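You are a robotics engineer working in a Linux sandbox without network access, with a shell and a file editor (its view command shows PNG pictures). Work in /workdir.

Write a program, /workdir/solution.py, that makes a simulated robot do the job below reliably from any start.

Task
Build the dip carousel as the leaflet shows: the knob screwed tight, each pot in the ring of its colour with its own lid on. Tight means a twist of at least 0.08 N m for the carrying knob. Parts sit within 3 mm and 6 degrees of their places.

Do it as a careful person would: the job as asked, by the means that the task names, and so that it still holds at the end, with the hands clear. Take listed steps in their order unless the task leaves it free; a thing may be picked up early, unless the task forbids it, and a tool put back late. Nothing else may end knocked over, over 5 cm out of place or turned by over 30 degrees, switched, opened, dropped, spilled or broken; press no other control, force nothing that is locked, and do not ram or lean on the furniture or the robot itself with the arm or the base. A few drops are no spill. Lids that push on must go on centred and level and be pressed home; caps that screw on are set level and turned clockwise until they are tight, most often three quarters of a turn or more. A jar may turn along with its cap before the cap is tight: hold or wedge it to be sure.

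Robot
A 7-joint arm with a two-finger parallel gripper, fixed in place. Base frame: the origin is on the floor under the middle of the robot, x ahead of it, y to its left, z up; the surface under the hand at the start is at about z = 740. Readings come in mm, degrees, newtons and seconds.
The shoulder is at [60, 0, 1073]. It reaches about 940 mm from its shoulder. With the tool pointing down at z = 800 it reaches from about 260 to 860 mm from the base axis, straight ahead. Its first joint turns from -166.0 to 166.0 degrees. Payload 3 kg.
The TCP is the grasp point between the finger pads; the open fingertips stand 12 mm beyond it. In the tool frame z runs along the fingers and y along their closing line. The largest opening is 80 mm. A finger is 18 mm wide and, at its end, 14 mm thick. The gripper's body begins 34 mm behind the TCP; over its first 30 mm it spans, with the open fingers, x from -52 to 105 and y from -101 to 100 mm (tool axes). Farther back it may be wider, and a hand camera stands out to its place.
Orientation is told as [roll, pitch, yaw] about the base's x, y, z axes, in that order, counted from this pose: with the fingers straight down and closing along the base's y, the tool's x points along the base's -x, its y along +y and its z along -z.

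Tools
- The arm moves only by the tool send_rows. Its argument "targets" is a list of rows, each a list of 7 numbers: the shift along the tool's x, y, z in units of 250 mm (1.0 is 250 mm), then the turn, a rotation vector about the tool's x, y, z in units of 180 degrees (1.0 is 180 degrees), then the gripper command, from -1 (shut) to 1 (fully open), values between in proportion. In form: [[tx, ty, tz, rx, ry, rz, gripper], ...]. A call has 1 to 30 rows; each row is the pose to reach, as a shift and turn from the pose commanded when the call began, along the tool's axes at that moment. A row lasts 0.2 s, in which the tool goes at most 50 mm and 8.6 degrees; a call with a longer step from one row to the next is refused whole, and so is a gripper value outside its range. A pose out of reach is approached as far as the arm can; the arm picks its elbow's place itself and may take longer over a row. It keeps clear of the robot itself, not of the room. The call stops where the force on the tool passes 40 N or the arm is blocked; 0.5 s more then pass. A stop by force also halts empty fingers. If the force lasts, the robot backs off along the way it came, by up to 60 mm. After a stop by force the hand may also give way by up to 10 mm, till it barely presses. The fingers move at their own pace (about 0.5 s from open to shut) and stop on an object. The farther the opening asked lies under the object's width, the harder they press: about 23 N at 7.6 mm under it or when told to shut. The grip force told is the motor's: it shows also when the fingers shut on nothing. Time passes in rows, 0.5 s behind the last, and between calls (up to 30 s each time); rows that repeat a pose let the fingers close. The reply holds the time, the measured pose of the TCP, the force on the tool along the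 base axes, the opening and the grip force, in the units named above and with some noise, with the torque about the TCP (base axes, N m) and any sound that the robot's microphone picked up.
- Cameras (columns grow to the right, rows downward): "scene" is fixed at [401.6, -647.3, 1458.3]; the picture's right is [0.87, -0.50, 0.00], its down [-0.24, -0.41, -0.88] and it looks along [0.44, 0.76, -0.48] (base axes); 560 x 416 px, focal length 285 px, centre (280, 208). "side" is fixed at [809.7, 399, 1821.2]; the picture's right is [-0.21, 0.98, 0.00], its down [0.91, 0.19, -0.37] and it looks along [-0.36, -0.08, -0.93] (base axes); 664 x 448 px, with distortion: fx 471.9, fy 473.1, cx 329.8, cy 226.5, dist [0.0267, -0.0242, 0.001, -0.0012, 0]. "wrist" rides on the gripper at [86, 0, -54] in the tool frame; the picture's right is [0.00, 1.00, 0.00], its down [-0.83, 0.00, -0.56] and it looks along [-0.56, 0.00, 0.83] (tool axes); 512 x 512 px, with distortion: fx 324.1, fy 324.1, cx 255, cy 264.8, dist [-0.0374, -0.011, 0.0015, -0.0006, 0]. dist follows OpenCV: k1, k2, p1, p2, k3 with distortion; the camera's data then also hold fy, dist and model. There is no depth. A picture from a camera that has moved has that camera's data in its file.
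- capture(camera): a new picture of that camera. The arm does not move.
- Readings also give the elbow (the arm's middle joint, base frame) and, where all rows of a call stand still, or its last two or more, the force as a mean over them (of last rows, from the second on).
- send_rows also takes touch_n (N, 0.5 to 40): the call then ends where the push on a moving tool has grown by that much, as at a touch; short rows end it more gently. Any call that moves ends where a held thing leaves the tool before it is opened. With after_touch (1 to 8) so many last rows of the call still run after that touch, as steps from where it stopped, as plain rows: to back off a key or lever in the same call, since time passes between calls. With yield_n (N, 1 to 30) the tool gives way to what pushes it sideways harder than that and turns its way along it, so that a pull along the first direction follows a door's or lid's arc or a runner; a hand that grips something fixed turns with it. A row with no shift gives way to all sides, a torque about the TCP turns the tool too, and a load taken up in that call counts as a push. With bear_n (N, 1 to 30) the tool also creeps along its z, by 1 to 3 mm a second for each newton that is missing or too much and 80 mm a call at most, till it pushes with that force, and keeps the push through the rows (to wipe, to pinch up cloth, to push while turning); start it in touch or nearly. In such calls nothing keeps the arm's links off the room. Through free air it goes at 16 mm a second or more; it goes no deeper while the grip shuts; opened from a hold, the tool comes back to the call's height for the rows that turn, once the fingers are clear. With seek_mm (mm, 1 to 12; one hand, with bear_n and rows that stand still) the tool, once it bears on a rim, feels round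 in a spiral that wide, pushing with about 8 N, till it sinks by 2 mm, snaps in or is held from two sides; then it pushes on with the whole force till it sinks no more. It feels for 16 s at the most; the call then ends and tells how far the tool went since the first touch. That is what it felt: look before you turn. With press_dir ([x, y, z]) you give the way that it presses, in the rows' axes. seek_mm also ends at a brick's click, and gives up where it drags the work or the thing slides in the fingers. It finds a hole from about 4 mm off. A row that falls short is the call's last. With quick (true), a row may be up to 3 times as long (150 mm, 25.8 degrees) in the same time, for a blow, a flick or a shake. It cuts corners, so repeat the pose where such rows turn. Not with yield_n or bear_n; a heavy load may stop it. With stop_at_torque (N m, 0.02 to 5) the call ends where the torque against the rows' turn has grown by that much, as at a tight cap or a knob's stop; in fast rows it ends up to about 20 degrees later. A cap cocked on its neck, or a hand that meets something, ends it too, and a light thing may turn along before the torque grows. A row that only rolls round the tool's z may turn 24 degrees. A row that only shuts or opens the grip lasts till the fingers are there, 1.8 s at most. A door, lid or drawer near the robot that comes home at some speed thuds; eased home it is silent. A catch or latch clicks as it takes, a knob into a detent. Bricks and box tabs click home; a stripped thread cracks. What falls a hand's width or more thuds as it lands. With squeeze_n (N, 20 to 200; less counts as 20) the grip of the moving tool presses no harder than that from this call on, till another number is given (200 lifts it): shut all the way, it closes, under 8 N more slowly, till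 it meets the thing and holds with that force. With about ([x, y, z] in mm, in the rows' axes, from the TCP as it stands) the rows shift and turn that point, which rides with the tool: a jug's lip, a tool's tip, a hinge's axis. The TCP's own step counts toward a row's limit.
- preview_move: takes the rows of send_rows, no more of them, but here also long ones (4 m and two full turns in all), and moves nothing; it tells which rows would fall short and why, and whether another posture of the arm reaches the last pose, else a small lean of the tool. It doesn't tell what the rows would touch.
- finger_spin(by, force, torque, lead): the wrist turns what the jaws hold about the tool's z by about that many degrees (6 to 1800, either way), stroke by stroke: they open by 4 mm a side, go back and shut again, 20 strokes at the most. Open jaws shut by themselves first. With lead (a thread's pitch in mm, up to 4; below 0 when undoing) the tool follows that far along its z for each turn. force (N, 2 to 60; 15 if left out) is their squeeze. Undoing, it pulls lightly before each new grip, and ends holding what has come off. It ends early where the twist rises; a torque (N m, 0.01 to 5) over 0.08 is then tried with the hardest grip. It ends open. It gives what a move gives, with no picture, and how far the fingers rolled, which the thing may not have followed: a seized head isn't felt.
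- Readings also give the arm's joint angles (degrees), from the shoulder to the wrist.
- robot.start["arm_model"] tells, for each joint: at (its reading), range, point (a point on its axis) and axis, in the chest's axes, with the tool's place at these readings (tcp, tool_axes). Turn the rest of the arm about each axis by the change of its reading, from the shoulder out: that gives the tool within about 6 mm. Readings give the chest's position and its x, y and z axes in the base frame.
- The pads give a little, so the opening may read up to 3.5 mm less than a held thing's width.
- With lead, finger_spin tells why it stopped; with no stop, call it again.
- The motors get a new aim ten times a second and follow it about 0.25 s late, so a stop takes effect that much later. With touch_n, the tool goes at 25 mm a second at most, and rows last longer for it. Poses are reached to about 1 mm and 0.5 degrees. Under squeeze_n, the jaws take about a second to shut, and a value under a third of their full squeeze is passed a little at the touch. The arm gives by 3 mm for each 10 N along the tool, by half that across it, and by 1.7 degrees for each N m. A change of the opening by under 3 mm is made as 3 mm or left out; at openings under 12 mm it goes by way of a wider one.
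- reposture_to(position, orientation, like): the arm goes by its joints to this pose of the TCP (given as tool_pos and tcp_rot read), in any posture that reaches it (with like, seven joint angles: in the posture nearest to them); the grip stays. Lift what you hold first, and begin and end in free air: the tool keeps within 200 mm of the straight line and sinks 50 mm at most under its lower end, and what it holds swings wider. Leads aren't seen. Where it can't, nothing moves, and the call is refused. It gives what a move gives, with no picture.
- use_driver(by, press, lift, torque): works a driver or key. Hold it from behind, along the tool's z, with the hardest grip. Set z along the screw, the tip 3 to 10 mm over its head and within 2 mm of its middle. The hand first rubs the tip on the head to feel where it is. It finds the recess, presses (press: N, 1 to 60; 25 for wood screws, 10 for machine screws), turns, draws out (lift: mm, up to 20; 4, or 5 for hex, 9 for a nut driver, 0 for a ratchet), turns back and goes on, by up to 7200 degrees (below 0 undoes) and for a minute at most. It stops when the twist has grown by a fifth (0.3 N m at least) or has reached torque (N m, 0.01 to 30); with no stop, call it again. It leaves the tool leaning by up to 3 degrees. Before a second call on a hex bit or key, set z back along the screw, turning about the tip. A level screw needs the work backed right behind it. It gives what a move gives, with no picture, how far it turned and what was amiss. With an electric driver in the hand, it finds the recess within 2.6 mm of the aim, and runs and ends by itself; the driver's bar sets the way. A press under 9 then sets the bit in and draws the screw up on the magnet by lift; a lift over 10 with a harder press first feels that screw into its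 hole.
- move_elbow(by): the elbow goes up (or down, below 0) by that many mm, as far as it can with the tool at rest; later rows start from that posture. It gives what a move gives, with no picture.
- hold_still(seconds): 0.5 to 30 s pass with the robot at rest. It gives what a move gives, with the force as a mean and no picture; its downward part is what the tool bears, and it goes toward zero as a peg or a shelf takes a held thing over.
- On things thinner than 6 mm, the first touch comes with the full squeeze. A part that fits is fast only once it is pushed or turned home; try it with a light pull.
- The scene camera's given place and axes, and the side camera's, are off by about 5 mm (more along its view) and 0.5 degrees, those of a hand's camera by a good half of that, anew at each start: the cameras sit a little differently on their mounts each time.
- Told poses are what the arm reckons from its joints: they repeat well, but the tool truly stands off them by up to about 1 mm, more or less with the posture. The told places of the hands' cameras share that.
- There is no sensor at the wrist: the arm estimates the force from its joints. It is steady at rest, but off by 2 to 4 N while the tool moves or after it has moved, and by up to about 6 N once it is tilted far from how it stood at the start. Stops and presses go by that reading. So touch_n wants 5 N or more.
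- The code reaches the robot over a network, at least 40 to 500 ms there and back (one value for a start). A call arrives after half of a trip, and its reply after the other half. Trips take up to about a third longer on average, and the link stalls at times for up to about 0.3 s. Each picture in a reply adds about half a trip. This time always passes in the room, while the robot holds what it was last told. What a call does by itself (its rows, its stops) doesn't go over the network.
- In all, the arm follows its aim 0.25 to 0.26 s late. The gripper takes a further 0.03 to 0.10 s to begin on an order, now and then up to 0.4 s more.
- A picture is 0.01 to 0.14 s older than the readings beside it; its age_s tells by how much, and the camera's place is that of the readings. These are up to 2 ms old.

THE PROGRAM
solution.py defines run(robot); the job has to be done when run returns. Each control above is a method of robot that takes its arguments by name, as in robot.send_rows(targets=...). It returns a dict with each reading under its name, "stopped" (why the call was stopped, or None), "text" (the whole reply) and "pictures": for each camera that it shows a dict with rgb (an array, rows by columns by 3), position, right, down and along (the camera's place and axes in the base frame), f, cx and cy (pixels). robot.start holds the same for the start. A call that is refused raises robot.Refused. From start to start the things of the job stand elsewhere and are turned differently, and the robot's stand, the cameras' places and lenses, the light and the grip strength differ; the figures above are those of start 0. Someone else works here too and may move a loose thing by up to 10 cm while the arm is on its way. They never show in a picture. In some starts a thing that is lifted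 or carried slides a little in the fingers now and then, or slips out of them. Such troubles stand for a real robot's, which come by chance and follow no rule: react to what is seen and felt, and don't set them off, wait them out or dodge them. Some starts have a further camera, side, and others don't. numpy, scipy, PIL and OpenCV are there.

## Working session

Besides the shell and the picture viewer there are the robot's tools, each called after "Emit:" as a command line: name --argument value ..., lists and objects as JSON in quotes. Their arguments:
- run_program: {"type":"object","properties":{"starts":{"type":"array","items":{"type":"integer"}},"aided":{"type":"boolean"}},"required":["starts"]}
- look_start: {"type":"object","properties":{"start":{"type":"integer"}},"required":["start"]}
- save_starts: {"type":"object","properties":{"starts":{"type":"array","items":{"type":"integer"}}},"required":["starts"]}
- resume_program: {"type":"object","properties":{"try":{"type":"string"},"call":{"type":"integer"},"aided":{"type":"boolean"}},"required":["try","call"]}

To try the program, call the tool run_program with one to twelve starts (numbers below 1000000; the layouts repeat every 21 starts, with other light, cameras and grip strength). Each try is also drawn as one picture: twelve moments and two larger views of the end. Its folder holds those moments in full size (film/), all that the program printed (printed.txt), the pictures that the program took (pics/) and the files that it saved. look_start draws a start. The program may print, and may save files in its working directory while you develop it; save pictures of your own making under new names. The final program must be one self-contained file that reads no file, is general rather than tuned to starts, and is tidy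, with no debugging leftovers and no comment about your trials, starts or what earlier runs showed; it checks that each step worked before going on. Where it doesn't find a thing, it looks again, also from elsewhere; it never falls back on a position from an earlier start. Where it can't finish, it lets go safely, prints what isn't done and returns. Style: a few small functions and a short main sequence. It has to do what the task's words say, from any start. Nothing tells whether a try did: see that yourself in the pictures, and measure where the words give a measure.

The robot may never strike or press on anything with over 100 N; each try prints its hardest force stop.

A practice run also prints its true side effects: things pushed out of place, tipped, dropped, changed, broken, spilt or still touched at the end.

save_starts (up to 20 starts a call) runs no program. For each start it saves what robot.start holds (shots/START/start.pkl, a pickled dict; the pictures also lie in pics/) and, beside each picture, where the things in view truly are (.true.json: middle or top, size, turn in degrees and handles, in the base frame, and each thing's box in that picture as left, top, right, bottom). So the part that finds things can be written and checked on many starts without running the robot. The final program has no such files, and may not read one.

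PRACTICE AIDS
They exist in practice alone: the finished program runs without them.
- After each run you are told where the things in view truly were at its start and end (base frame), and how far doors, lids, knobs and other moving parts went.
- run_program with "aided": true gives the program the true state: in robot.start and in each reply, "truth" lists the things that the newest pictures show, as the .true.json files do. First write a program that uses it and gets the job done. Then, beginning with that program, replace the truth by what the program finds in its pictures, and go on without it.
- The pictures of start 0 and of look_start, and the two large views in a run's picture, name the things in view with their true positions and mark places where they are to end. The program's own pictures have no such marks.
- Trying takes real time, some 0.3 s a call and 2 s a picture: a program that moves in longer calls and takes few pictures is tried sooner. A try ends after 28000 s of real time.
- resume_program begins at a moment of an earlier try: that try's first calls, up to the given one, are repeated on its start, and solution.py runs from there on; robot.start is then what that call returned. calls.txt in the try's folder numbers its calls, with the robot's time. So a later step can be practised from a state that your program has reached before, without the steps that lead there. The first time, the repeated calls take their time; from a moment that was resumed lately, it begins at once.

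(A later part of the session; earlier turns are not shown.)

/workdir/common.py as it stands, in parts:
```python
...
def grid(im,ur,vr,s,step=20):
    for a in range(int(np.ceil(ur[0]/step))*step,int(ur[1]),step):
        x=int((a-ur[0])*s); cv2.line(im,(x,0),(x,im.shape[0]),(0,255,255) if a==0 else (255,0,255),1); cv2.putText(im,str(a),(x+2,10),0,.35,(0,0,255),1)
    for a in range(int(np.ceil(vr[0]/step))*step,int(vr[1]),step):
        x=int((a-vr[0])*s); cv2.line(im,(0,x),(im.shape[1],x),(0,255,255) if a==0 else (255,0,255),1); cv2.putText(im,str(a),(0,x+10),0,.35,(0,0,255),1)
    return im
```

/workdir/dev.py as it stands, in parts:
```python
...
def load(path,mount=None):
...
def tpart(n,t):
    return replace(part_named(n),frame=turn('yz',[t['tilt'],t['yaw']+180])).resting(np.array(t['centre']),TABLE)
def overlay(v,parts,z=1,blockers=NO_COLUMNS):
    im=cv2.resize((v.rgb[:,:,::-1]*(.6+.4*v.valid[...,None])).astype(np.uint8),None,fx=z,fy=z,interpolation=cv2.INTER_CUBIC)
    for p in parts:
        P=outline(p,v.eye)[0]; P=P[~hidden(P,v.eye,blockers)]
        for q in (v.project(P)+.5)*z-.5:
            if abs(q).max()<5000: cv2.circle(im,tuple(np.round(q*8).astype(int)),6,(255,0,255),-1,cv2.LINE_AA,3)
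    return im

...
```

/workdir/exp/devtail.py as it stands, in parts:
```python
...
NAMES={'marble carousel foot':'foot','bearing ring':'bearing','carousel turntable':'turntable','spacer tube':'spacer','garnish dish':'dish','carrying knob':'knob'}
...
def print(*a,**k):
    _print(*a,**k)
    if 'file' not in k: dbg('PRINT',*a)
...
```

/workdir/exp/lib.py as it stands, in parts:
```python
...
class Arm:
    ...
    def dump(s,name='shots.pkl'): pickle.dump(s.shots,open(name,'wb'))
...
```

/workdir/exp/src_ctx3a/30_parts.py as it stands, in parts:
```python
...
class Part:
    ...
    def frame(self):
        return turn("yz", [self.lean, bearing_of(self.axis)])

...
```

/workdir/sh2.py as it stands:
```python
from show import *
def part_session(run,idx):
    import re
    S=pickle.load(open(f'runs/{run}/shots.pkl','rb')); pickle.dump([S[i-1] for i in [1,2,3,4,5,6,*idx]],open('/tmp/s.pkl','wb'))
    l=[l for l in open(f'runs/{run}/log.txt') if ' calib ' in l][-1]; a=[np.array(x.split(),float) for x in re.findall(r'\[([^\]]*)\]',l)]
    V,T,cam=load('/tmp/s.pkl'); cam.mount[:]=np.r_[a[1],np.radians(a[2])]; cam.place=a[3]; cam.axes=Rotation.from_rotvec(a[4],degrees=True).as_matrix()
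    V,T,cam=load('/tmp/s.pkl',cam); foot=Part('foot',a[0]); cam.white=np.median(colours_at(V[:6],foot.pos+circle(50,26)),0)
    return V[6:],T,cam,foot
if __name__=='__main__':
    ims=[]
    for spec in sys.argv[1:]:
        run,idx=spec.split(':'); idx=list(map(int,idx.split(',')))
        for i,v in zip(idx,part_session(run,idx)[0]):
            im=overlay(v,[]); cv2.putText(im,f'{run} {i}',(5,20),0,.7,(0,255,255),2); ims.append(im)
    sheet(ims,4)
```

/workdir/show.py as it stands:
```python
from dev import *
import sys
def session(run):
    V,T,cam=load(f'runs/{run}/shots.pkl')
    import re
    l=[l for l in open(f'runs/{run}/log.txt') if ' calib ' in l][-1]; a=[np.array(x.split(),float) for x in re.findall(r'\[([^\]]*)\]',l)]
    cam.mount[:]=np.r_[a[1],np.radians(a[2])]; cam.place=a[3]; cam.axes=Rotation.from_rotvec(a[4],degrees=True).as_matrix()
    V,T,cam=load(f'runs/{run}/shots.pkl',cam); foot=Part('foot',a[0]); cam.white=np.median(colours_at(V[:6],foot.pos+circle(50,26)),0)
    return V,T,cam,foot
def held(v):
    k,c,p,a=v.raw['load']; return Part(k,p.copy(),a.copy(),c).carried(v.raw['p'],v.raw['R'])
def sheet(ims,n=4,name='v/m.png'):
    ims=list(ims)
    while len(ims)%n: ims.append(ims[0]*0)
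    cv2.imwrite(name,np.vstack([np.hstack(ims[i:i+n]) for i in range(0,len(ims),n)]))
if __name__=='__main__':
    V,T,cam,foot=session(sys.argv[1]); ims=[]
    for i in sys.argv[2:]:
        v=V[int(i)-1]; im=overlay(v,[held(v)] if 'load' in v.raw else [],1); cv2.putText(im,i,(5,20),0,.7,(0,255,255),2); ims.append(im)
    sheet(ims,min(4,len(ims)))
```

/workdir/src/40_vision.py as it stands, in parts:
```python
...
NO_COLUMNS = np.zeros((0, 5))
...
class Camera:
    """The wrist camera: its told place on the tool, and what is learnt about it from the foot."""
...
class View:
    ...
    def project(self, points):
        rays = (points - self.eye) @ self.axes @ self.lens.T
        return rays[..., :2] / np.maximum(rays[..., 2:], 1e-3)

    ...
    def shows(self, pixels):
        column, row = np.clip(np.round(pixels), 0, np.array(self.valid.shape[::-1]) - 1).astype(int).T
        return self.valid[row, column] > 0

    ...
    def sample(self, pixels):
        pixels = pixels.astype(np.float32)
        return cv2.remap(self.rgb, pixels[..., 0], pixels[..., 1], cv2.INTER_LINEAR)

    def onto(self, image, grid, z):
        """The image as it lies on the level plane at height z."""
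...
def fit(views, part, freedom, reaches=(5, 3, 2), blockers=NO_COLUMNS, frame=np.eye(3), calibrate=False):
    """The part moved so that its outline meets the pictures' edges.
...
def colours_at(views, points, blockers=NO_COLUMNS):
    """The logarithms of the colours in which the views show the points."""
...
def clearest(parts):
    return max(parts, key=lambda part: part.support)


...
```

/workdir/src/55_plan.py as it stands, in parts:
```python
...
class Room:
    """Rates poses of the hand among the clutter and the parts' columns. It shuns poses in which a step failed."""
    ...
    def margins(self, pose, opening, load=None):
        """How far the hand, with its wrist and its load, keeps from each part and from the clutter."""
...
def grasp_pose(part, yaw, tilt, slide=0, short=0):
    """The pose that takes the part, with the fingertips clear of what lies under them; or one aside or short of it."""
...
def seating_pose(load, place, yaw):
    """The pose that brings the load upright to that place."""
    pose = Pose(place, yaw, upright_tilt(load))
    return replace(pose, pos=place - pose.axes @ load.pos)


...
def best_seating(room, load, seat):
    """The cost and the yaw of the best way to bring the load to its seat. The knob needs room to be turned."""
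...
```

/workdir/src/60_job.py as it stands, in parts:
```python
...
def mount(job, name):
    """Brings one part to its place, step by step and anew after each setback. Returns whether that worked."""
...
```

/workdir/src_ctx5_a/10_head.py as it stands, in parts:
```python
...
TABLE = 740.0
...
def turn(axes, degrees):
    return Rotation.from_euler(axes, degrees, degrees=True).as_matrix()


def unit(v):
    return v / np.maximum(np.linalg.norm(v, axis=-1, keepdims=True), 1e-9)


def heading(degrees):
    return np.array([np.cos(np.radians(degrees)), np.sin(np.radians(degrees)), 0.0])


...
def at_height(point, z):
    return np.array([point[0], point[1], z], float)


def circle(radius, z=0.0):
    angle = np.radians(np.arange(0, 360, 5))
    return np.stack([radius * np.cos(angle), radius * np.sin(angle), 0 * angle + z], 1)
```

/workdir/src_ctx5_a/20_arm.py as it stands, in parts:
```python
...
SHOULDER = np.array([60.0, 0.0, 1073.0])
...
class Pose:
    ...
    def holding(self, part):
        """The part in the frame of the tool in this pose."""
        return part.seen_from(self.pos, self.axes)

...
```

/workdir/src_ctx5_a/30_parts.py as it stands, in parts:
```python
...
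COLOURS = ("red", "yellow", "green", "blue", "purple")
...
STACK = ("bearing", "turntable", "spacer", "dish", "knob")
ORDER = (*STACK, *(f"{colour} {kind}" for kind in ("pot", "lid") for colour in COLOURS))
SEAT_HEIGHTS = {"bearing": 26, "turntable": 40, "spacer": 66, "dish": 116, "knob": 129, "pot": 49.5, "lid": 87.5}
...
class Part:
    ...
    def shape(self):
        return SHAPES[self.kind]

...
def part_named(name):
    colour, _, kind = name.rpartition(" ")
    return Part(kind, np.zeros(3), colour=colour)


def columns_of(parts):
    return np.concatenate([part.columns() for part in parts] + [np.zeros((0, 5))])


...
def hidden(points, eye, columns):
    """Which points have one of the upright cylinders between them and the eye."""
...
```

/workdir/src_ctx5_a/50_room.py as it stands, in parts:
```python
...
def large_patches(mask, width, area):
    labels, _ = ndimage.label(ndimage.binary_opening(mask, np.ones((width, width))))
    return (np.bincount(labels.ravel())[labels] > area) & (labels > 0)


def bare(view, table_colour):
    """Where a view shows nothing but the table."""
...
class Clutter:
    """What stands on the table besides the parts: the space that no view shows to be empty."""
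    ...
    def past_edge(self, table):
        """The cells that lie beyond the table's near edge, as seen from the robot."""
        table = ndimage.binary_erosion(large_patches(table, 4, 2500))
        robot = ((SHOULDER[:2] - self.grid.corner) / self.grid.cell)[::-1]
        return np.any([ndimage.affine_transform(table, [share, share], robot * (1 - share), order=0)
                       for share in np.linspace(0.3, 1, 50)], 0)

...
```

```bash
cd /workdir && cat > t38.py <<'E'
from sh2 import *
import re,os
def rim_contrast(view,part,z,blockers=NO_COLUMNS,inner=17):
    out=[]
    pts=[circle(r,z)@part.frame.T+part.pos for r in (22.8,inner)]
    px=[view.project(p) for p in pts]
    keep=view.shows(px[0])&view.shows(px[1])&~hidden(pts[0],view.eye,blockers)
    if keep.sum()<20: return None
    a,b=[np.log(view.sample(p[None,keep])[0]+8) for p in px]
    d=(a-b).mean(1)
    return np.median(d),np.mean(d),np.mean(np.abs(d)),np.percentile(d,75)
rows=[]
for run in sorted(os.listdir('runs')):
    if run<'021' or not os.path.exists(f'runs/{run}/shots.pkl'): continue
    S=pickle.load(open(f'runs/{run}/shots.pkl','rb'))
    L=open(f'runs/{run}/log.txt').read().split('\n')
    idx=set()
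    for l in L:
        m=re.match(r'#\d+ p(\d+) t\d+\s+(confirm|inspect|found) (\w+ pot)',l)
        if m:
            p=int(m[1]); n={'confirm':1,'inspect':2,'found':4}[m[2]]
            for k in range(n): idx.add((p-k,m[3],m[2]))
    idx=sorted(idx); del S
    if not idx: continue
    V,T,cam,foot=part_session(run,[i for i,_,_ in idx])
    for (i,name,what),v in zip(idx,V):
        t=[t for t in v.raw['truth'] or [] if NAMES.get(t['name'])==name]
        if not t: continue
        t=t[0]; c=np.array(t['centre'])
        if t['tilt']<8 or t['tilt']>172: G=[turn('y',[0 if t['tilt']<90 else 180])[0] if 0 else turn('yz',[0 if t['tilt']<90 else 180,0])]
        else: G=[turn('yz',[t['tilt'],a]) for a in range(0,360,15)]
        P=[replace(part_named(name),frame=f,pos=c-22*f[:,2]) for f in G]
        p=clearest(fit([v],g,(1.5,1.5,1,2,2,8),(4,3,2)) for g in P)
        if p.support<.3: continue
        for z,s in ((44,1),(0,-1)):
            facing=s*unit(v.eye-p.pos-z*p.axis)@p.axis
            if facing>.15:
                r=rim_contrast(v,p,z)
                if r: rows.append((run,i,name,what,t['tilt'],z,facing,p.support,*r))
pickle.dump(rows,open('/tmp/rows.pkl','wb'))
for r in rows:
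    if r[4]>8: print(*[round(float(x),2) if isinstance(x,(float,np.floating)) else x for x in r])
for what in ('confirm','inspect','found'):
  for c in COLOURS:
    a=np.array([r[8:] for r in rows if r[4]<=8 and r[3]==what and r[2].startswith(c)])
    if len(a): print(what,c,len(a),*[np.percentile(a[:,k],[0,5,50]).round(2) for k in range(4)])
E
time python t38.py
```

```text
025_start84 339 purple pot inspect 90 44 0.35 0.57 0.2 0.14 0.2 0.26
025_start84 362 purple pot found 90 0 0.48 0.59 0.38 0.35 0.47 0.63
025_start84 363 purple pot confirm 90 0 0.83 0.57 0.04 0.03 0.09 0.09
025_start84 364 purple pot confirm 180 0 0.75 0.51 0.04 0.07 0.11 0.14
025_start84 366 purple pot inspect 180 0 0.54 0.33 -0.08 0.02 0.21 0.21
025_start84 367 purple pot inspect 180 0 0.72 0.47 -0.04 -0.03 0.1 0.03
confirm red 24 [0.71 0.96 1.17] [0.92 1.   1.15] [0.92 1.   1.15] [1.05 1.13 1.37]
confirm yellow 26 [0.75 0.78 0.92] [0.72 0.76 0.89] [0.74 0.77 0.89] [0.86 0.88 1.08]
confirm green 26 [0.5  0.52 0.93] [0.48 0.63 0.95] [0.48 0.63 0.95] [0.69 0.74 1.11]
confirm blue 24 [0.79 0.8  0.91] [0.77 0.8  0.95] [0.77 0.8  0.95] [0.91 0.95 1.09]
confirm purple 24 [0.68 0.71 0.95] [0.8  0.83 0.98] [0.82 0.84 0.98] [0.99 1.   1.2 ]
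inspect red 43 [-0.    0.71  1.26] [0.25 0.63 1.2 ] [0.48 0.68 1.21] [0.57 1.04 1.46]
inspect yellow 39 [0.14 0.26 0.89] [0.15 0.37 0.91] [0.39 0.65 0.91] [0.47 0.93 1.1 ]
inspect green 46 [0.04 0.58 1.03] [0.15 0.66 1.  ] [0.36 0.67 1.  ] [0.4  0.79 1.16]
inspect blue 38 [0.04 0.39 1.04] [0.17 0.45 1.04] [0.41 0.56 1.06] [0.64 0.88 1.21]
inspect purple 37 [0.14 0.54 0.97] [0.37 0.54 0.95] [0.52 0.61 0.95] [0.78 0.88 1.15]
found red 12 [0.67 0.68 1.09] [0.67 0.68 1.01] [0.67 0.68 1.01] [0.89 0.89 1.34]
found yellow 18 [0.63 0.66 1.03] [0.61 0.66 0.94] [0.61 0.66 0.94] [0.7  0.78 1.13]
found green 24 [0.5  0.61 0.98] [0.5  0.62 0.92] [0.5  0.62 0.92] [0.57 0.67 1.14]
found blue 12 [0.58 0.64 0.88] [0.58 0.64 0.9 ] [0.58 0.64 0.9 ] [0.74 0.74 1.18]
found purple 11 [0.54 0.56 0.86] [0.52 0.55 0.88] [0.52 0.55 0.88] [0.58 0.64 1.05]
real	0m42.584s
user	0m43.962s
sys	0m3.582s
```

```bash
cd /workdir && grep -h "found" runs/02*/log.txt | awk '{print}' | grep -v "t0$" | cut -c1-150 | awk '{k=$5" "$6" "$NF; if(!(k in s)){s[k]=1; print}}' | head -40; echo; grep -H "costs" runs/022*/log.txt | awk '{v=$(NF-1); if (v>30) print}' | cut -c1-120
```

```text
#148 p55 t328 PRINT the spacer was not found
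#441 p178 t984 PRINT it found no way there; nothing moved
#114 p47 t264    found bearing [379.60 144.18 761.17] lean 95.97 sup 0.40 ev 58.88 False T[382, 144, 762] y-107 t90
#169 p71 t408    found bearing [381.45 143.39 761.66] lean 90.08 sup 0.78 ev 180.19 False T[382, 144, 762] y-107 t90
#169 p71 t408    found bearing [518.06 245.46 870.97] lean 94.76 sup 0.50 ev 48.34 False T[382, 144, 762] y-107 t90
#194 p75 t447    found turntable [707.38 466.57 782.61] lean 11.10 sup 0.41 ev 116.94 False T[708, 466, 784] y130 t18
#254 p99 t590 PRINT the turntable was not found
#307 p122 t713    found turntable [708.95 467.11 781.05] lean 11.68 sup 0.35 ev 85.98 False T[708, 466, 784] y130 t18
#363 p146 t850    found turntable [708.32 465.91 781.90] lean 12.75 sup 0.43 ev 136.84 False T[708, 466, 784] y130 t18
#495 p197 t1189    found spacer [758.61 388.54 765.17] lean 1.08 sup 0.68 ev 96.06 False T[758, 389, 765] y-109 t1
#545 p220 t1306    found spacer [758.74 388.72 765.05] lean 1.17 sup 0.68 ev 96.61 False T[758, 389, 765] y-109 t1
#600 p243 t1441    found spacer [758.90 388.87 765.04] lean 0.91 sup 0.69 ev 100.04 False T[758, 389, 765] y-109 t1
#658 p266 t1588    found spacer [758.69 388.61 764.98] lean 1.40 sup 0.69 ev 98.18 False T[758, 389, 765] y-109 t1
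#713 p289 t1717    found spacer [758.05 388.54 764.32] lean 1.46 sup 0.64 ev 87.10 False T[758, 389, 765] y-109 t1
#772 p312 t1858    found spacer [758.58 388.78 764.28] lean 1.42 sup 0.66 ev 91.82 False T[758, 389, 765] y-109 t1
#825 p335 t1984    found spacer [758.67 388.75 764.41] lean 2.26 sup 0.63 ev 86.22 False T[758, 389, 765] y-109 t1
#184 p75 t380    found turntable [613.77 450.12 776.21] lean 12.94 sup 0.64 ev 260.65 False T[614, 450, 776] y92 t13
#184 p75 t380    found turntable [614.64 452.43 773.35] lean 7.66 sup 0.37 ev 95.56 False T[614, 450, 776] y92 t13
#420 p159 t920 PRINT the knob was not found
#189 p75 t386    found turntable [481.83 437.28 777.00] lean 10.28 sup 0.45 ev 144.94 False T[483, 438, 777] y64 t14
#723 p310 t1527    found spacer [504.52 376.93 751.50] lean 89.99 sup 0.56 ev 67.96 False T[504, 377, 752] y49 t90
#173 p73 t409    found bearing [623.14 409.50 746.68] lean 0.11 sup 0.75 ev 227.48 False T[623, 410, 747] y48 t180
#261 p102 t629    found turntable [713.21 448.87 787.24] lean 19.16 sup 0.67 ev 346.64 False T[713, 449, 787] y122 t19
#261 p102 t629    found turntable [713.19 448.86 787.34] lean 19.16 sup 0.67 ev 346.44 False T[713, 449, 787] y122 t19
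#261 p102 t629    found turntable [713.20 448.89 787.29] lean 19.17 sup 0.67 ev 345.45 False T[713, 449, 787] y122 t19
#567 p213 t1421    found knob [556.23 351.48 759.24] lean 179.51 sup 0.65 ev 218.24 False T[556, 352, 759] y-85 t180
#249 p102 t536    found turntable [527.64 395.11 771.31] lean 9.44 sup 0.67 ev 337.22 False T[527, 395, 770] y77 t10
#249 p102 t536    found turntable [527.65 395.11 771.33] lean 9.43 sup 0.67 ev 335.96 False T[527, 395, 770] y77 t10
#489 p189 t1086    found knob [566.31 429.02 754.94] lean 89.62 sup 0.45 ev 106.93 False T[566, 429, 755] y179 t90
#489 p189 t1086    found knob [566.32 429.02 754.97] lean 89.70 sup 0.45 ev 106.81 False T[566, 429, 755] y179 t90
#198 p77 t429    found turntable [460.52 451.44 774.83] lean 11.66 sup 0.69 ev 350.61 False T[461, 452, 774] y78 t12
#444 p164 t998    found knob [429.15 411.98 753.76] lean 77.18 sup 0.51 ev 143.29 False T[429, 412, 755] y157 t77
#502 p189 t1128    found knob [429.24 411.89 754.22] lean 77.65 sup 0.51 ev 140.79 False T[429, 412, 755] y157 t77
#502 p189 t1128    found knob [434.25 415.38 748.07] lean 6.45 sup 0.33 ev 51.98 False T[429, 412, 755] y157 t77
#568 p215 t1270    found knob [435.34 561.78 754.32] lean 77.34 sup 0.50 ev 144.98 False T[436, 562, 755] y-125 t77
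#568 p215 t1270    found knob [435.38 561.74 754.34] lean 77.16 sup 0.50 ev 143.09 False T[436, 562, 755] y-125 t77
#1003 p362 t2466    found purple pot [701.66 -49.39 763.14] lean 89.80 sup 0.62 ev 233.27 False T[702, -50, 764] y86 t90

runs/022_start65/log.txt:#202 p53 t672 costs green pot 41.14 False
runs/022_start76/log.txt:#122 p39 t308 costs knob inf True
runs/022_start76/log.txt:#247 p74 t787 costs yellow pot 36.50 False
runs/022_start77/log.txt:#199 p53 t679 costs green pot inf True
runs/022_start77/log.txt:#212 p54 t717 costs green pot 35.82 False
runs/022_start79/log.txt:#129 p39 t340 costs knob inf True
runs/022_start79/log.txt:#216 p54 t733 costs green pot inf False
runs/022_start79/log.txt:#265 p77 t849 costs green pot inf False
runs/022_start79/log.txt:#319 p100 t987 costs green pot inf False
runs/022_start79/log.txt:#380 p123 t1135 costs green pot inf False
runs/022_start79/log.txt:#432 p146 t1263 costs green pot 34.33 False
runs/022_start81/log.txt:#123 p39 t273 costs knob inf True
runs/022_start82/log.txt:#201 p53 t611 costs green pot 44.90 False
runs/022_start83/log.txt:#225 p87 t510 costs knob inf True
runs/022_start83/log.txt:#316 p102 t888 costs green pot 94.36 False
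```

```bash
cd /workdir && cat exp/drops.py; cat summ.py; cat t29.py
```

```text
# ---- dev only: drop tests. DROPS: name -> list of (share of the carry, extra height)
import random
_rng=random.Random(SEED)
_left={n:1 for n in DROPS}
_travel=Job.travel
def _dropping(self,goal):
    if self.load is not None and _left.get(self.load.name):
        _left[self.load.name]-=1
        way=self.room().route(self.arm.pose,goal,self.arm.opening,self.load)
        poses=[self.arm.pose]
        for g in way: poses+=sweep(poses[-1],g)
        lo,hi=DROPS[self.load.name]
        k=max(2,int(len(poses)*_rng.uniform(lo,hi))); poses=poses[1:k+2]; a=self.arm
        if len(poses)>12: a.follow(poses[:-10]); poses=poses[-10:]
        rows=[[*(a.aim_axes.T@(p.pos-a.pose.pos)/250),*(Rotation.from_matrix(a.aim_axes.T@p.axes).as_rotvec()/np.pi),-1 if i<len(poses)-2 else min(1,(a.width+7)/40-1)] for i,p in enumerate(poses)]
        a.note(self.robot.send_rows(targets=np.array(rows).tolist())); a.opening=min(80,a.width)
        dbg('DROP',self.load.name,self.held().centre-self.foot.pos)
        raise Setback('test drop '+self.load.name)
    _travel(self,goal)
Job.travel=_dropping
import sys,glob,re
for d in sorted(glob.glob(f'runs/{sys.argv[1]}_*')):
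    L=open(d+'/log.txt').read().split('\n'); print('==',d[5:],[l.split()[-1] for l in L if ' cpu ' in l])
    for l in L:
        m=re.search(r'survey (.*) missing (.*)',l)
        if m:
            v=sorted((float(x[2]),x[0].strip(),x[1]) for x in re.findall(r'([a-z ]+):([\d.]+)\*(\d+)',m[1]))
            if l is [x for x in L if ' survey ' in x][0]: print('   survey',v[:2],m[2])
        m=re.search(r'load ([a-z ]+) still ([\d.]+) moved ([\d.]+)',l)
        if m and float(m[3])>1.25*float(m[2])+.06: print('  ',l[:130])
        if 'PRINT' in l or 'SOUND' in l or 'DROP' in l or (' down ' in l and '[0 0]' not in l) or 'parked' in l: print('  ',l[:130])
# offline planning for all layouts with true parts and boxes for the leaflet
import glob,json,sys
from dev import *
class Box:
    def __init__(s,L): s.L=L
    def clearance(s,p):
        d=np.full(p.shape[:-1],500.)
        for t in s.L:
            q=np.abs((p-t['centre'])@turn('z',t['yaw']))-np.array(t['size'])/2
            d=np.minimum(d,np.linalg.norm(np.maximum(q,0),axis=-1)+np.minimum(q.max(-1),0))
        return d
for s in map(int,sys.argv[1:]):
    T={}
    for f in glob.glob(f'shots/{s}/**/*.true.json',recursive=True)+glob.glob(f'shots/{s+21}/**/*.true.json',recursive=True):
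        j=json.load(open(f)); j=j if isinstance(j,list) else j.get('things',j)
        for t in j: T[NAMES.get(t['name'],t['name'])]=t
    P={n:tpart(n,T[n]) for n in ORDER if n in T}; out=[]
    for n,p in list(P.items()):
        room=Room(Box([t for k,t in T.items() if 'leaflet' in k]),columns_of([q for k,q in P.items() if k!=n]),[])
        c,g=best_grasp(room,p,lambda l:0); P.pop(n)
        if c>12: out.append(f"{n} r{radius_of(p.pos):.0f} c{c:.0f}"+(f" y{wrap(g.yaw-azimuth(g.pos)):.0f} t{g.tilt}" if g else ''))
    print(s,out)
```

```bash
cd /workdir && grep -H "costs" runs/02[0-5]*start{63,84}/log.txt 2>/dev/null| awk '{v=$(NF-1); if (v>25) print}' | cut -c1-120 | head -30; cat t36.py; grep "rings" runs/025_start84/log.txt | tail -2; cat t7.py | head -30
```

```text
runs/020_start63/log.txt:#179 p63 t442 costs knob inf True
runs/024_start84/log.txt:#723 p310 t1527 costs spacer inf False
runs/025_start84/log.txt:#380 p139 t864 costs knob inf True
runs/025_start84/log.txt:#444 p164 t998 costs knob 91.77 True
runs/025_start84/log.txt:#502 p189 t1128 costs knob 106.52 True
runs/025_start84/log.txt:#614 p221 t1542 costs red pot 55.37 False
runs/025_start84/log.txt:#677 p246 t1686 costs red pot 79.42 False
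runs/025_start84/log.txt:#943 p337 t2330 costs purple pot 106.46 False
runs/025_start84/log.txt:#1003 p362 t2466 costs purple pot inf True
runs/025_start84/log.txt:#1016 p363 t2521 costs purple pot 106.38 False
runs/025_start84/log.txt:#1096 p392 t2709 costs red lid 30.64 False
runs/025_start84/log.txt:#1361 p483 t3328 costs purple lid 33.50 False
runs/025_start84/log.txt:#1422 p508 t3451 costs purple lid 33.56 False
runs/025_start84/log.txt:#1460 p512 t3547 costs purple lid 49.59 False
runs/025_start84/log.txt:#1498 p516 t3627 costs purple lid 51.67 False
runs/025_start84/log.txt:#1536 p520 t3721 costs purple lid 65.14 False
runs/025_start84/log.txt:#1574 p524 t3808 costs purple lid 66.04 False
runs/025_start84/log.txt:#1612 p528 t3895 costs purple lid 79.83 False
runs/025_start84/log.txt:#1650 p532 t3991 costs purple lid 84.45 False
runs/025_start84/log.txt:#1688 p536 t4081 costs purple lid 90.79 False
runs/025_start84/log.txt:#1728 p540 t4176 costs purple lid 92.40 False
runs/025_start84/log.txt:#1767 p544 t4277 costs purple lid 86.49 False
runs/025_start84/log.txt:#1805 p548 t4366 costs purple lid 98.79 False
runs/025_start84/log.txt:#1843 p552 t4458 costs purple lid 101.83 False
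runs/025_start84/log.txt:#1883 p556 t4550 costs purple lid 102.50 False
runs/025_start84/log.txt:#1921 p560 t4644 costs purple lid 110.32 False
from dev import *
class Free:
    def clearance(s,p): return np.full(p.shape[:-1],500.)
def T(name,c,lean=0,a=0): return replace(part_named(name),frame=turn('yz',[lean,a])).resting(np.array([*c,0.]),TABLE)
def test(foot,seated,part,others):
    known=[T('foot',foot)]+[Part(k,at_height(foot,TABLE+SEAT_HEIGHTS[k])) for k in seated]+others
    room=Room(Free(),columns_of(known),[]); seat=replace(part_named(part.name),pos=at_height(foot,TABLE+SEAT_HEIGHTS[part.kind]))
    t=time.time(); c,g=best_grasp(room,part,lambda l:best_seating(room,l,seat)[0]); t1=time.time()-t
    c2,g2=best_grasp(room,part,lambda l:parking_tilts(l)[0][0])
    print(part.name,round(c,1),g and (round(g.yaw),g.tilt,g.holding(part).centre.round()),round(t1,1),'| park',round(c2,1),g2 and (round(g2.yaw),g2.tilt,g2.holding(part).centre.round()),round(time.time()-t-t1,1))
test((700,290),['bearing','turntable'],T('spacer',(758.6,388.5)),[])
for a in (-41,139): test((600,290),['bearing','turntable'],T('spacer',(504,377),90,a),[T('blue lid',(511,442))])
test((600,290),['bearing','turntable','spacer','dish'],T('knob',(616.4,414.7),78,76),[])
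test((600,290),['bearing','turntable','spacer','dish'],T('knob',(616.4,414.7),78,-104),[])
test((600,290),['bearing','turntable','spacer','dish'],T('knob',(616.4,404.7),78,-10),[])
test((700,290),['bearing','turntable','spacer','dish'],T('red pot',(952.6,-7)),[])
test((700,290),['bearing','turntable','spacer','dish'],T('red pot',(958.6,-7)),[])
test((700,290),['bearing','turntable','spacer','dish'],T('red lid',(700,175)),[])
test((700,290),['bearing','turntable','spacer','dish'],T('red lid',(700,165)),[])
test((700,290),['bearing','turntable','spacer','dish'],T('red pot',(700,161)),[])
#1921 p560 t4644 rings 72.48 [0.39 0.37 0.69 0.68 0.69]
#1960 p564 t4738 rings 73.44 [0.35 0.37 0.71 0.68 0.70]
from dev import *
import sys
ims=[]
for f in sorted(glob.glob('runs/011_*/shots.pkl'))[:6]:
    V,T,cam,foot=prep(f)
    P=[tpart(n,t) for n,t in T.items() if n in NAMES.values()]
    t0=time.time(); C=Clutter(V,P,foot); print(time.time()-t0)
    im=cv2.resize(cv2.applyColorMap((C.heights*7).astype(np.uint8),cv2.COLORMAP_JET),None,fx=3,fy=3,interpolation=cv2.INTER_NEAREST)
    px=lambda p:tuple(np.round(((np.array(p[:2])-C.grid.corner)/8+.5)*3).astype(int))
    for p in P: cv2.circle(im,px(p.centre),int(p.shape.radius*3/8),(255,255,255),1)
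    for n,t in T.items():
        if n not in NAMES.values():
            b=cv2.boxPoints((tuple(t['centre'][:2]),tuple(t['size'][:2]),t['yaw'])); cv2.polylines(im,[np.array([px(q) for q in b])],True,(255,0,255))
    cv2.circle(im,px(SHOULDER),6,(0,0,0),-1)
    ims.append(im)
cv2.imwrite('v/m.png',np.vstack([np.hstack(ims[:3]),np.hstack(ims[3:])]))
```

```bash
cd /workdir && cat > t39.py <<'E'
from sh2 import *
def scene(run):
    import re
    L=open(f'runs/{run}/log.txt').read().split('\n')
    n=int(re.search(r' p(\d+) ',[l for l in L if ' survey ' in l][0])[1])
    V,T,cam,foot=part_session(run,range(n-21,n+1))
    P=[foot]+[tpart(k,t) for k,t in T.items() if k in ORDER]
    return V,T,cam,foot,P,Clutter(V,P,foot)
def cmap(C,P,T,z=4):
    im=cv2.resize(cv2.applyColorMap((C.heights*6).clip(0,255).astype(np.uint8),cv2.COLORMAP_JET),None,fx=z,fy=z,interpolation=cv2.INTER_NEAREST)
    px=lambda p:tuple(np.round(((np.array(p[:2])-C.grid.corner)/8+.5)*z).astype(int))
    for p in P: cv2.circle(im,px(p.centre),int(p.shape.radius*z/8),(255,255,255),1)
    for n,t in T.items():
        if n not in NAMES.values():
            b=cv2.boxPoints((tuple(t['centre'][:2]),tuple(t['size'][:2]),t['yaw'])); cv2.polylines(im,[np.array([px(q) for q in b])],True,(255,0,255))
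    cv2.circle(im,px(SHOULDER),6,(0,0,0),-1)
    return im
if __name__=='__main__':
    V,T,cam,foot,P,C=scene(sys.argv[1])
    cv2.imwrite('v/m.png',cmap(C,P,T))
    print(foot.pos,[(k,t) for k,t in T.items() if k not in NAMES.values()])
    st=[foot]+[Part(k,at_height(foot.pos,TABLE+SEAT_HEIGHTS[k])) for k in STACK]
    room=Room(C,columns_of(st),[])
    for ang in range(0,360,30):
        seat=Part('pot',at_height(foot.pos+70*heading(ang),TABLE+49.5),colour='red'); best=[]
        for tilt in range(-40,45,5):
            l=grasp_pose(seat,0,tilt).holding(seat); c,y=best_seating(room,l,seat)
            if c<np.inf:
                m=room.margins(seating_pose(l,seat.pos,y),62); best.append((round(c),tilt,y,m[0].min().round(),m[1].round()))
        print(ang,sorted(best)[:3])
E
python t39.py 025_start84
```

```text
[599.86 289.87 740.  ] [('wheel knob', {'name': 'wheel knob', 'centre': [535.0, -170.0, 751.0], 'size': [26.0, 25.0, 23.0], 'yaw': -90.0, 'tilt': 0, 'foot_top_z': [740.0, 763.0]}), ('slatted press basket', {'name': 'slatted press basket', 'centre': [625.0, -275.0, 771.0], 'size': [99.0, 99.0, 62.0], 'yaw': -90.0, 'tilt': 0, 'foot_top_z': [740.0, 802.0]}), ('carousel leaflet', {'name': 'carousel leaflet', 'centre': [834.0, 279.0, 873.0], 'size': [420.0, 193.0, 265.0], 'yaw': -79.0, 'tilt': 0, 'foot_top_z': [740.0, 1005.0]}), ('juice pan', {'name': 'juice pan', 'centre': [451.0, -289.0, 755.0], 'size': [120.0, 139.0, 30.0], 'yaw': -65.0, 'tilt': 0, 'foot_top_z': [740.0, 770.0]})]
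0 [(97, -5, 330, np.float64(4.0), np.float64(-24.0))]
30 [(93, -5, 0, np.float64(4.0), np.float64(-23.0)), (115, 0, 220, np.float64(1.0), np.float64(-25.0))]
60 [(30, -5, 30, np.float64(4.0), np.float64(3.0)), (45, 0, 30, np.float64(6.0), np.float64(-9.0)), (46, -10, 220, np.float64(8.0), np.float64(-9.0))]
90 [(8, 30, 120, np.float64(12.0), np.float64(44.0)), (9, 15, 130, np.float64(8.0), np.float64(48.0)), (9, 35, 100, np.float64(15.0), np.float64(25.0))]
120 [(8, -20, 330, np.float64(15.0), np.float64(103.0)), (8, -15, 330, np.float64(13.0), np.float64(94.0)), (8, 30, 90, np.float64(12.0), np.float64(54.0))]
150 [(7, -15, 340, np.float64(15.0), np.float64(120.0)), (8, -20, 340, np.float64(18.0), np.float64(130.0)), (8, -10, 330, np.float64(11.0), np.float64(110.0))]
180 [(8, -20, 340, np.float64(17.0), np.float64(141.0)), (8, -15, 330, np.float64(13.0), np.float64(131.0)), (8, -10, 0, np.float64(11.0), np.float64(126.0))]
210 [(8, -15, 60, np.float64(13.0), np.float64(111.0)), (9, -10, 60, np.float64(10.0), np.float64(108.0)), (10, -25, 60, np.float64(14.0), np.float64(118.0))]
240 [(6, -15, 90, np.float64(13.0), np.float64(76.0)), (7, -20, 80, np.float64(17.0), np.float64(79.0)), (7, -10, 60, np.float64(11.0), np.float64(89.0))]
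270 [(6, -15, 80, np.float64(15.0), np.float64(46.0)), (7, -25, 70, np.float64(18.0), np.float64(57.0)), (7, -20, 70, np.float64(17.0), np.float64(55.0))]
300 [(11, 0, 330, np.float64(6.0), np.float64(21.0)), (12, -20, 80, np.float64(8.0), np.float64(15.0)), (12, -15, 90, np.float64(13.0), np.float64(8.0))]
330 [(68, -5, 0, np.float64(4.0), np.float64(-15.0)), (84, 0, 150, np.float64(3.0), np.float64(-18.0)), (92, -10, 150, np.float64(11.0), np.float64(-26.0))]
```

View /workdir/v/m.png

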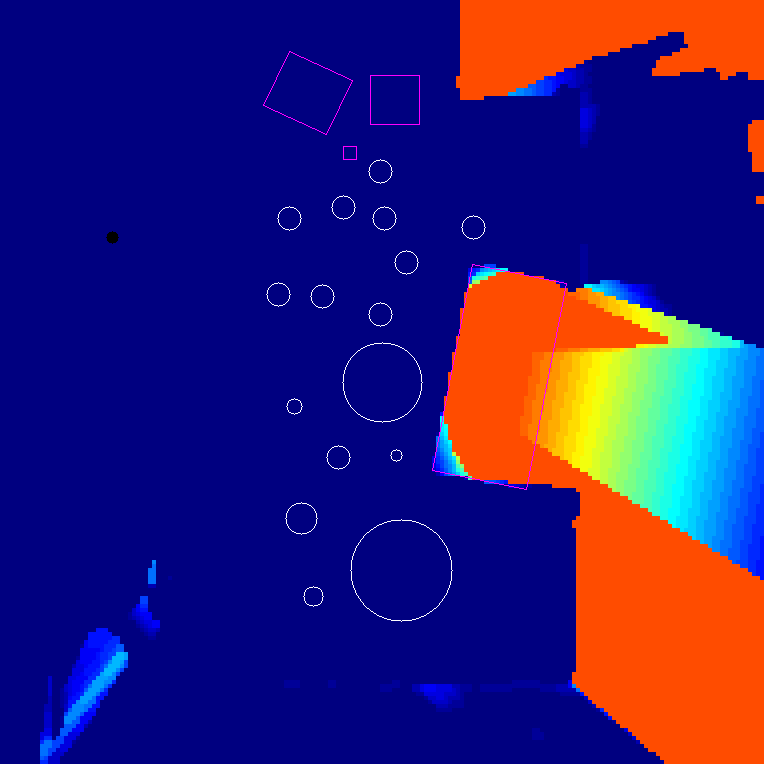

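```bash
cd /workdir && cat > t40.py <<'E'
from t39 import *
V,T,cam,foot,P,C=scene('025_start84')
tc=np.median(colours_at(V, np.r_[circle(110), circle(135)] + foot.pos), 0)
ims=[]
for i,v in enumerate(V):
    m=bare(v,tc); p=v.project(np.array([[625,-275,740.]]))
    if v.shows(p)[0]:
        print(i,p,m[int(p[0,1]),int(p[0,0])]); im=overlay(v,[]); im[m>0,1]=255; cv2.circle(im,tuple(p[0].astype(int)),4,(0,0,255),-1); ims.append(im)
sheet(ims[:8],4)
g=C.grid; c=((np.array([625,-275])-g.corner)/8).astype(int); print(c,C.heights[c[1]-3:c[1]+3,c[0]-3:c[0]+3])
e=np.any([v.onto(bare(v,tc),g,740)>200 for v in V],0); print(e[c[1]-3:c[1]+3,c[0]-3:c[0]+3].astype(int)); print(C.past_edge(e)[c[1]-3:c[1]+3,c[0]-3:c[0]+3])
cv2.imwrite('v/e.png',cv2.resize(np.hstack([e,C.past_edge(e),ndimage.binary_erosion(large_patches(e, 4, 2500))]).astype(np.uint8)*255,None,fx=2,fy=2))
E
python t40.py
```

```text
7 [[176.35283324 304.49031628]] 0
8 [[168.59425112 190.37568621]] 0
16 [[260.4198167   67.64299628]] 255
18 [[138.75170186 360.65933196]] 0
[98 24] [[0 0 0 0 0 0]
 [0 0 0 0 0 0]
 [0 0 0 0 0 0]
 [0 0 0 0 0 0]
 [0 0 0 0 0 0]
 [0 0 0 0 0 0]]
[[1 1 1 1 1 1]
 [1 1 1 1 1 1]
 [1 1 1 1 1 1]
 [1 1 1 1 1 1]
 [1 1 1 1 1 1]
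 [1 1 1 1 1 1]]
[[False False False False False False]
 [False False False False False False]
 [False False False False False False]
 [False False False False False False]
 [False False False False False False]
 [False False False False False False]]
```

View /workdir/v/m.png

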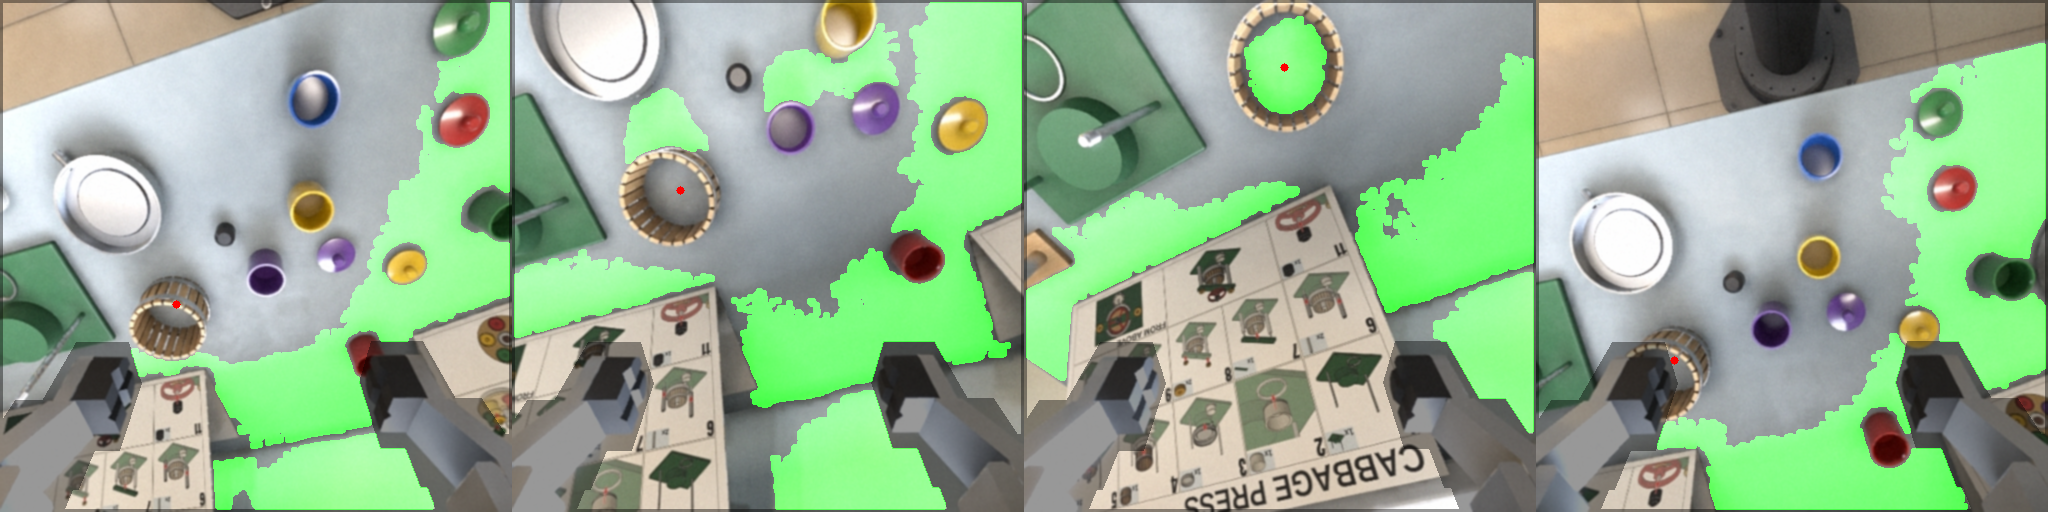

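View /workdir/v/e.png

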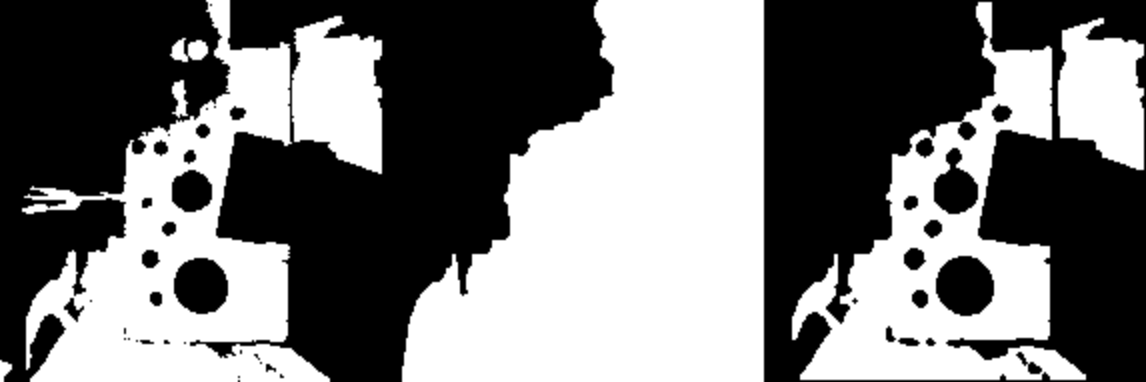

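```bash
cd /workdir && cat > t41.py <<'E'
# cache first-survey sessions, small
from t39 import *
import os
os.makedirs('cache',exist_ok=True)
for run in sorted(os.listdir('runs')):
    if run<'020' or not os.path.exists(f'runs/{run}/shots.pkl') or os.path.exists(f'cache/{run}.pkl'): continue
    import re
    L=open(f'runs/{run}/log.txt').read().split('\n')
    try: n=int(re.search(r' p(\d+) ',[l for l in L if ' survey ' in l][0])[1])
    except IndexError: continue
    S=pickle.load(open(f'runs/{run}/shots.pkl','rb'))[:n]
    os.makedirs(f'cache/{run}',exist_ok=True); pickle.dump(S,open(f'cache/{run}/shots.pkl','wb'))
    open(f'cache/{run}/log.txt','w').write('\n'.join([l for l in L if ' calib ' in l or ' survey ' in l][:3]))
    print(run,n,end='; ')
E
python t41.py; cat > t42.py <<'E'
from show import *
import re,os
def scene(run):
    l=[l for l in open(f'cache/{run}/log.txt') if ' calib ' in l][-1]; a=[np.array(x.split(),float) for x in re.findall(r'\[([^\]]*)\]',l)]
    S=pickle.load(open(f'cache/{run}/shots.pkl','rb')); ns=lambda s:types.SimpleNamespace(pos=s['p'],axes=s['R'],width=s['width'])
    cam=Camera(S[0],ns(S[0])); cam.mount[:]=np.r_[a[1],np.radians(a[2])]
    if len(a)>4: cam.place=a[3]; cam.axes=Rotation.from_rotvec(a[4],degrees=True).as_matrix()
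    V,T,cam=load(f'cache/{run}/shots.pkl',cam); V=V[-22:]; foot=Part('foot',a[0]); cam.white=np.median(colours_at(V[:4],foot.pos+circle(50,26)),0)
    P=[foot]+[tpart(k,t) for k,t in T.items() if k in ORDER]
    return V,T,cam,foot,P
def cmap(C,P,T,e,run,z=2):
    im=cv2.applyColorMap((C.heights*6).clip(0,255).astype(np.uint8),cv2.COLORMAP_JET); im[(C.heights==0)]=0; im[(C.heights==0)&e]=110
    im=cv2.resize(im,None,fx=z,fy=z,interpolation=cv2.INTER_NEAREST)
    px=lambda p:tuple(np.round(((np.array(p[:2])-C.grid.corner)/8+.5)*z).astype(int))
    for p in P: cv2.circle(im,px(p.centre),int(p.shape.radius*z/8),(255,255,255),1)
    for n,t in T.items():
        if n not in NAMES.values():
            b=cv2.boxPoints((tuple(t['centre'][:2]),tuple(t['size'][:2]),t['yaw'])); cv2.polylines(im,[np.array([px(q) for q in b])],True,(255,0,255))
    cv2.circle(im,px(SHOULDER),5,(255,255,255),-1); cv2.putText(im,run,(3,14),0,.5,(255,255,255),1)
    return im
RUNS=sorted({r.split('_')[1]:r for r in sorted(os.listdir('cache'))}.values())
if __name__=='__main__':
    ims=[]
    for run in RUNS[-20:]:
        V,T,cam,foot,P=scene(run); C=Clutter(V,P,foot)
        tc=np.median(colours_at(V, np.r_[circle(110), circle(135)] + foot.pos), 0)
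        e=np.any([v.onto(bare(v,tc),C.grid,740)>200 for v in V],0)
        ims.append(cmap(C,P,T,e,run))
    sheet(ims,5)
E
time python t42.py
```

```text
020_start63 23; 020_start64 23; 020_start65 23; 020_start66 23; 020_start67 23; 020_start68 23; 020_start70 23; 021_start64 23; 021_start65 23; 021_start66 23; 021_start67 23; 021_start69 23; 021_start71 23; 021_start72 23; 021_start73 23; 021_start74 23; 021_start75 23; 022_start65 23; 022_start75 23; 022_start76 23; 022_start77 23; 022_start78 23; 022_start79 23; 022_start80 23; 022_start81 23; 022_start82 23; 022_start83 23; 024_start79 23; 024_start83 23; 024_start84 23; 025_start79 23; 025_start83 23; 025_start84 23; 
real	1m20.116s
user	1m17.216s
sys	0m2.240s
```

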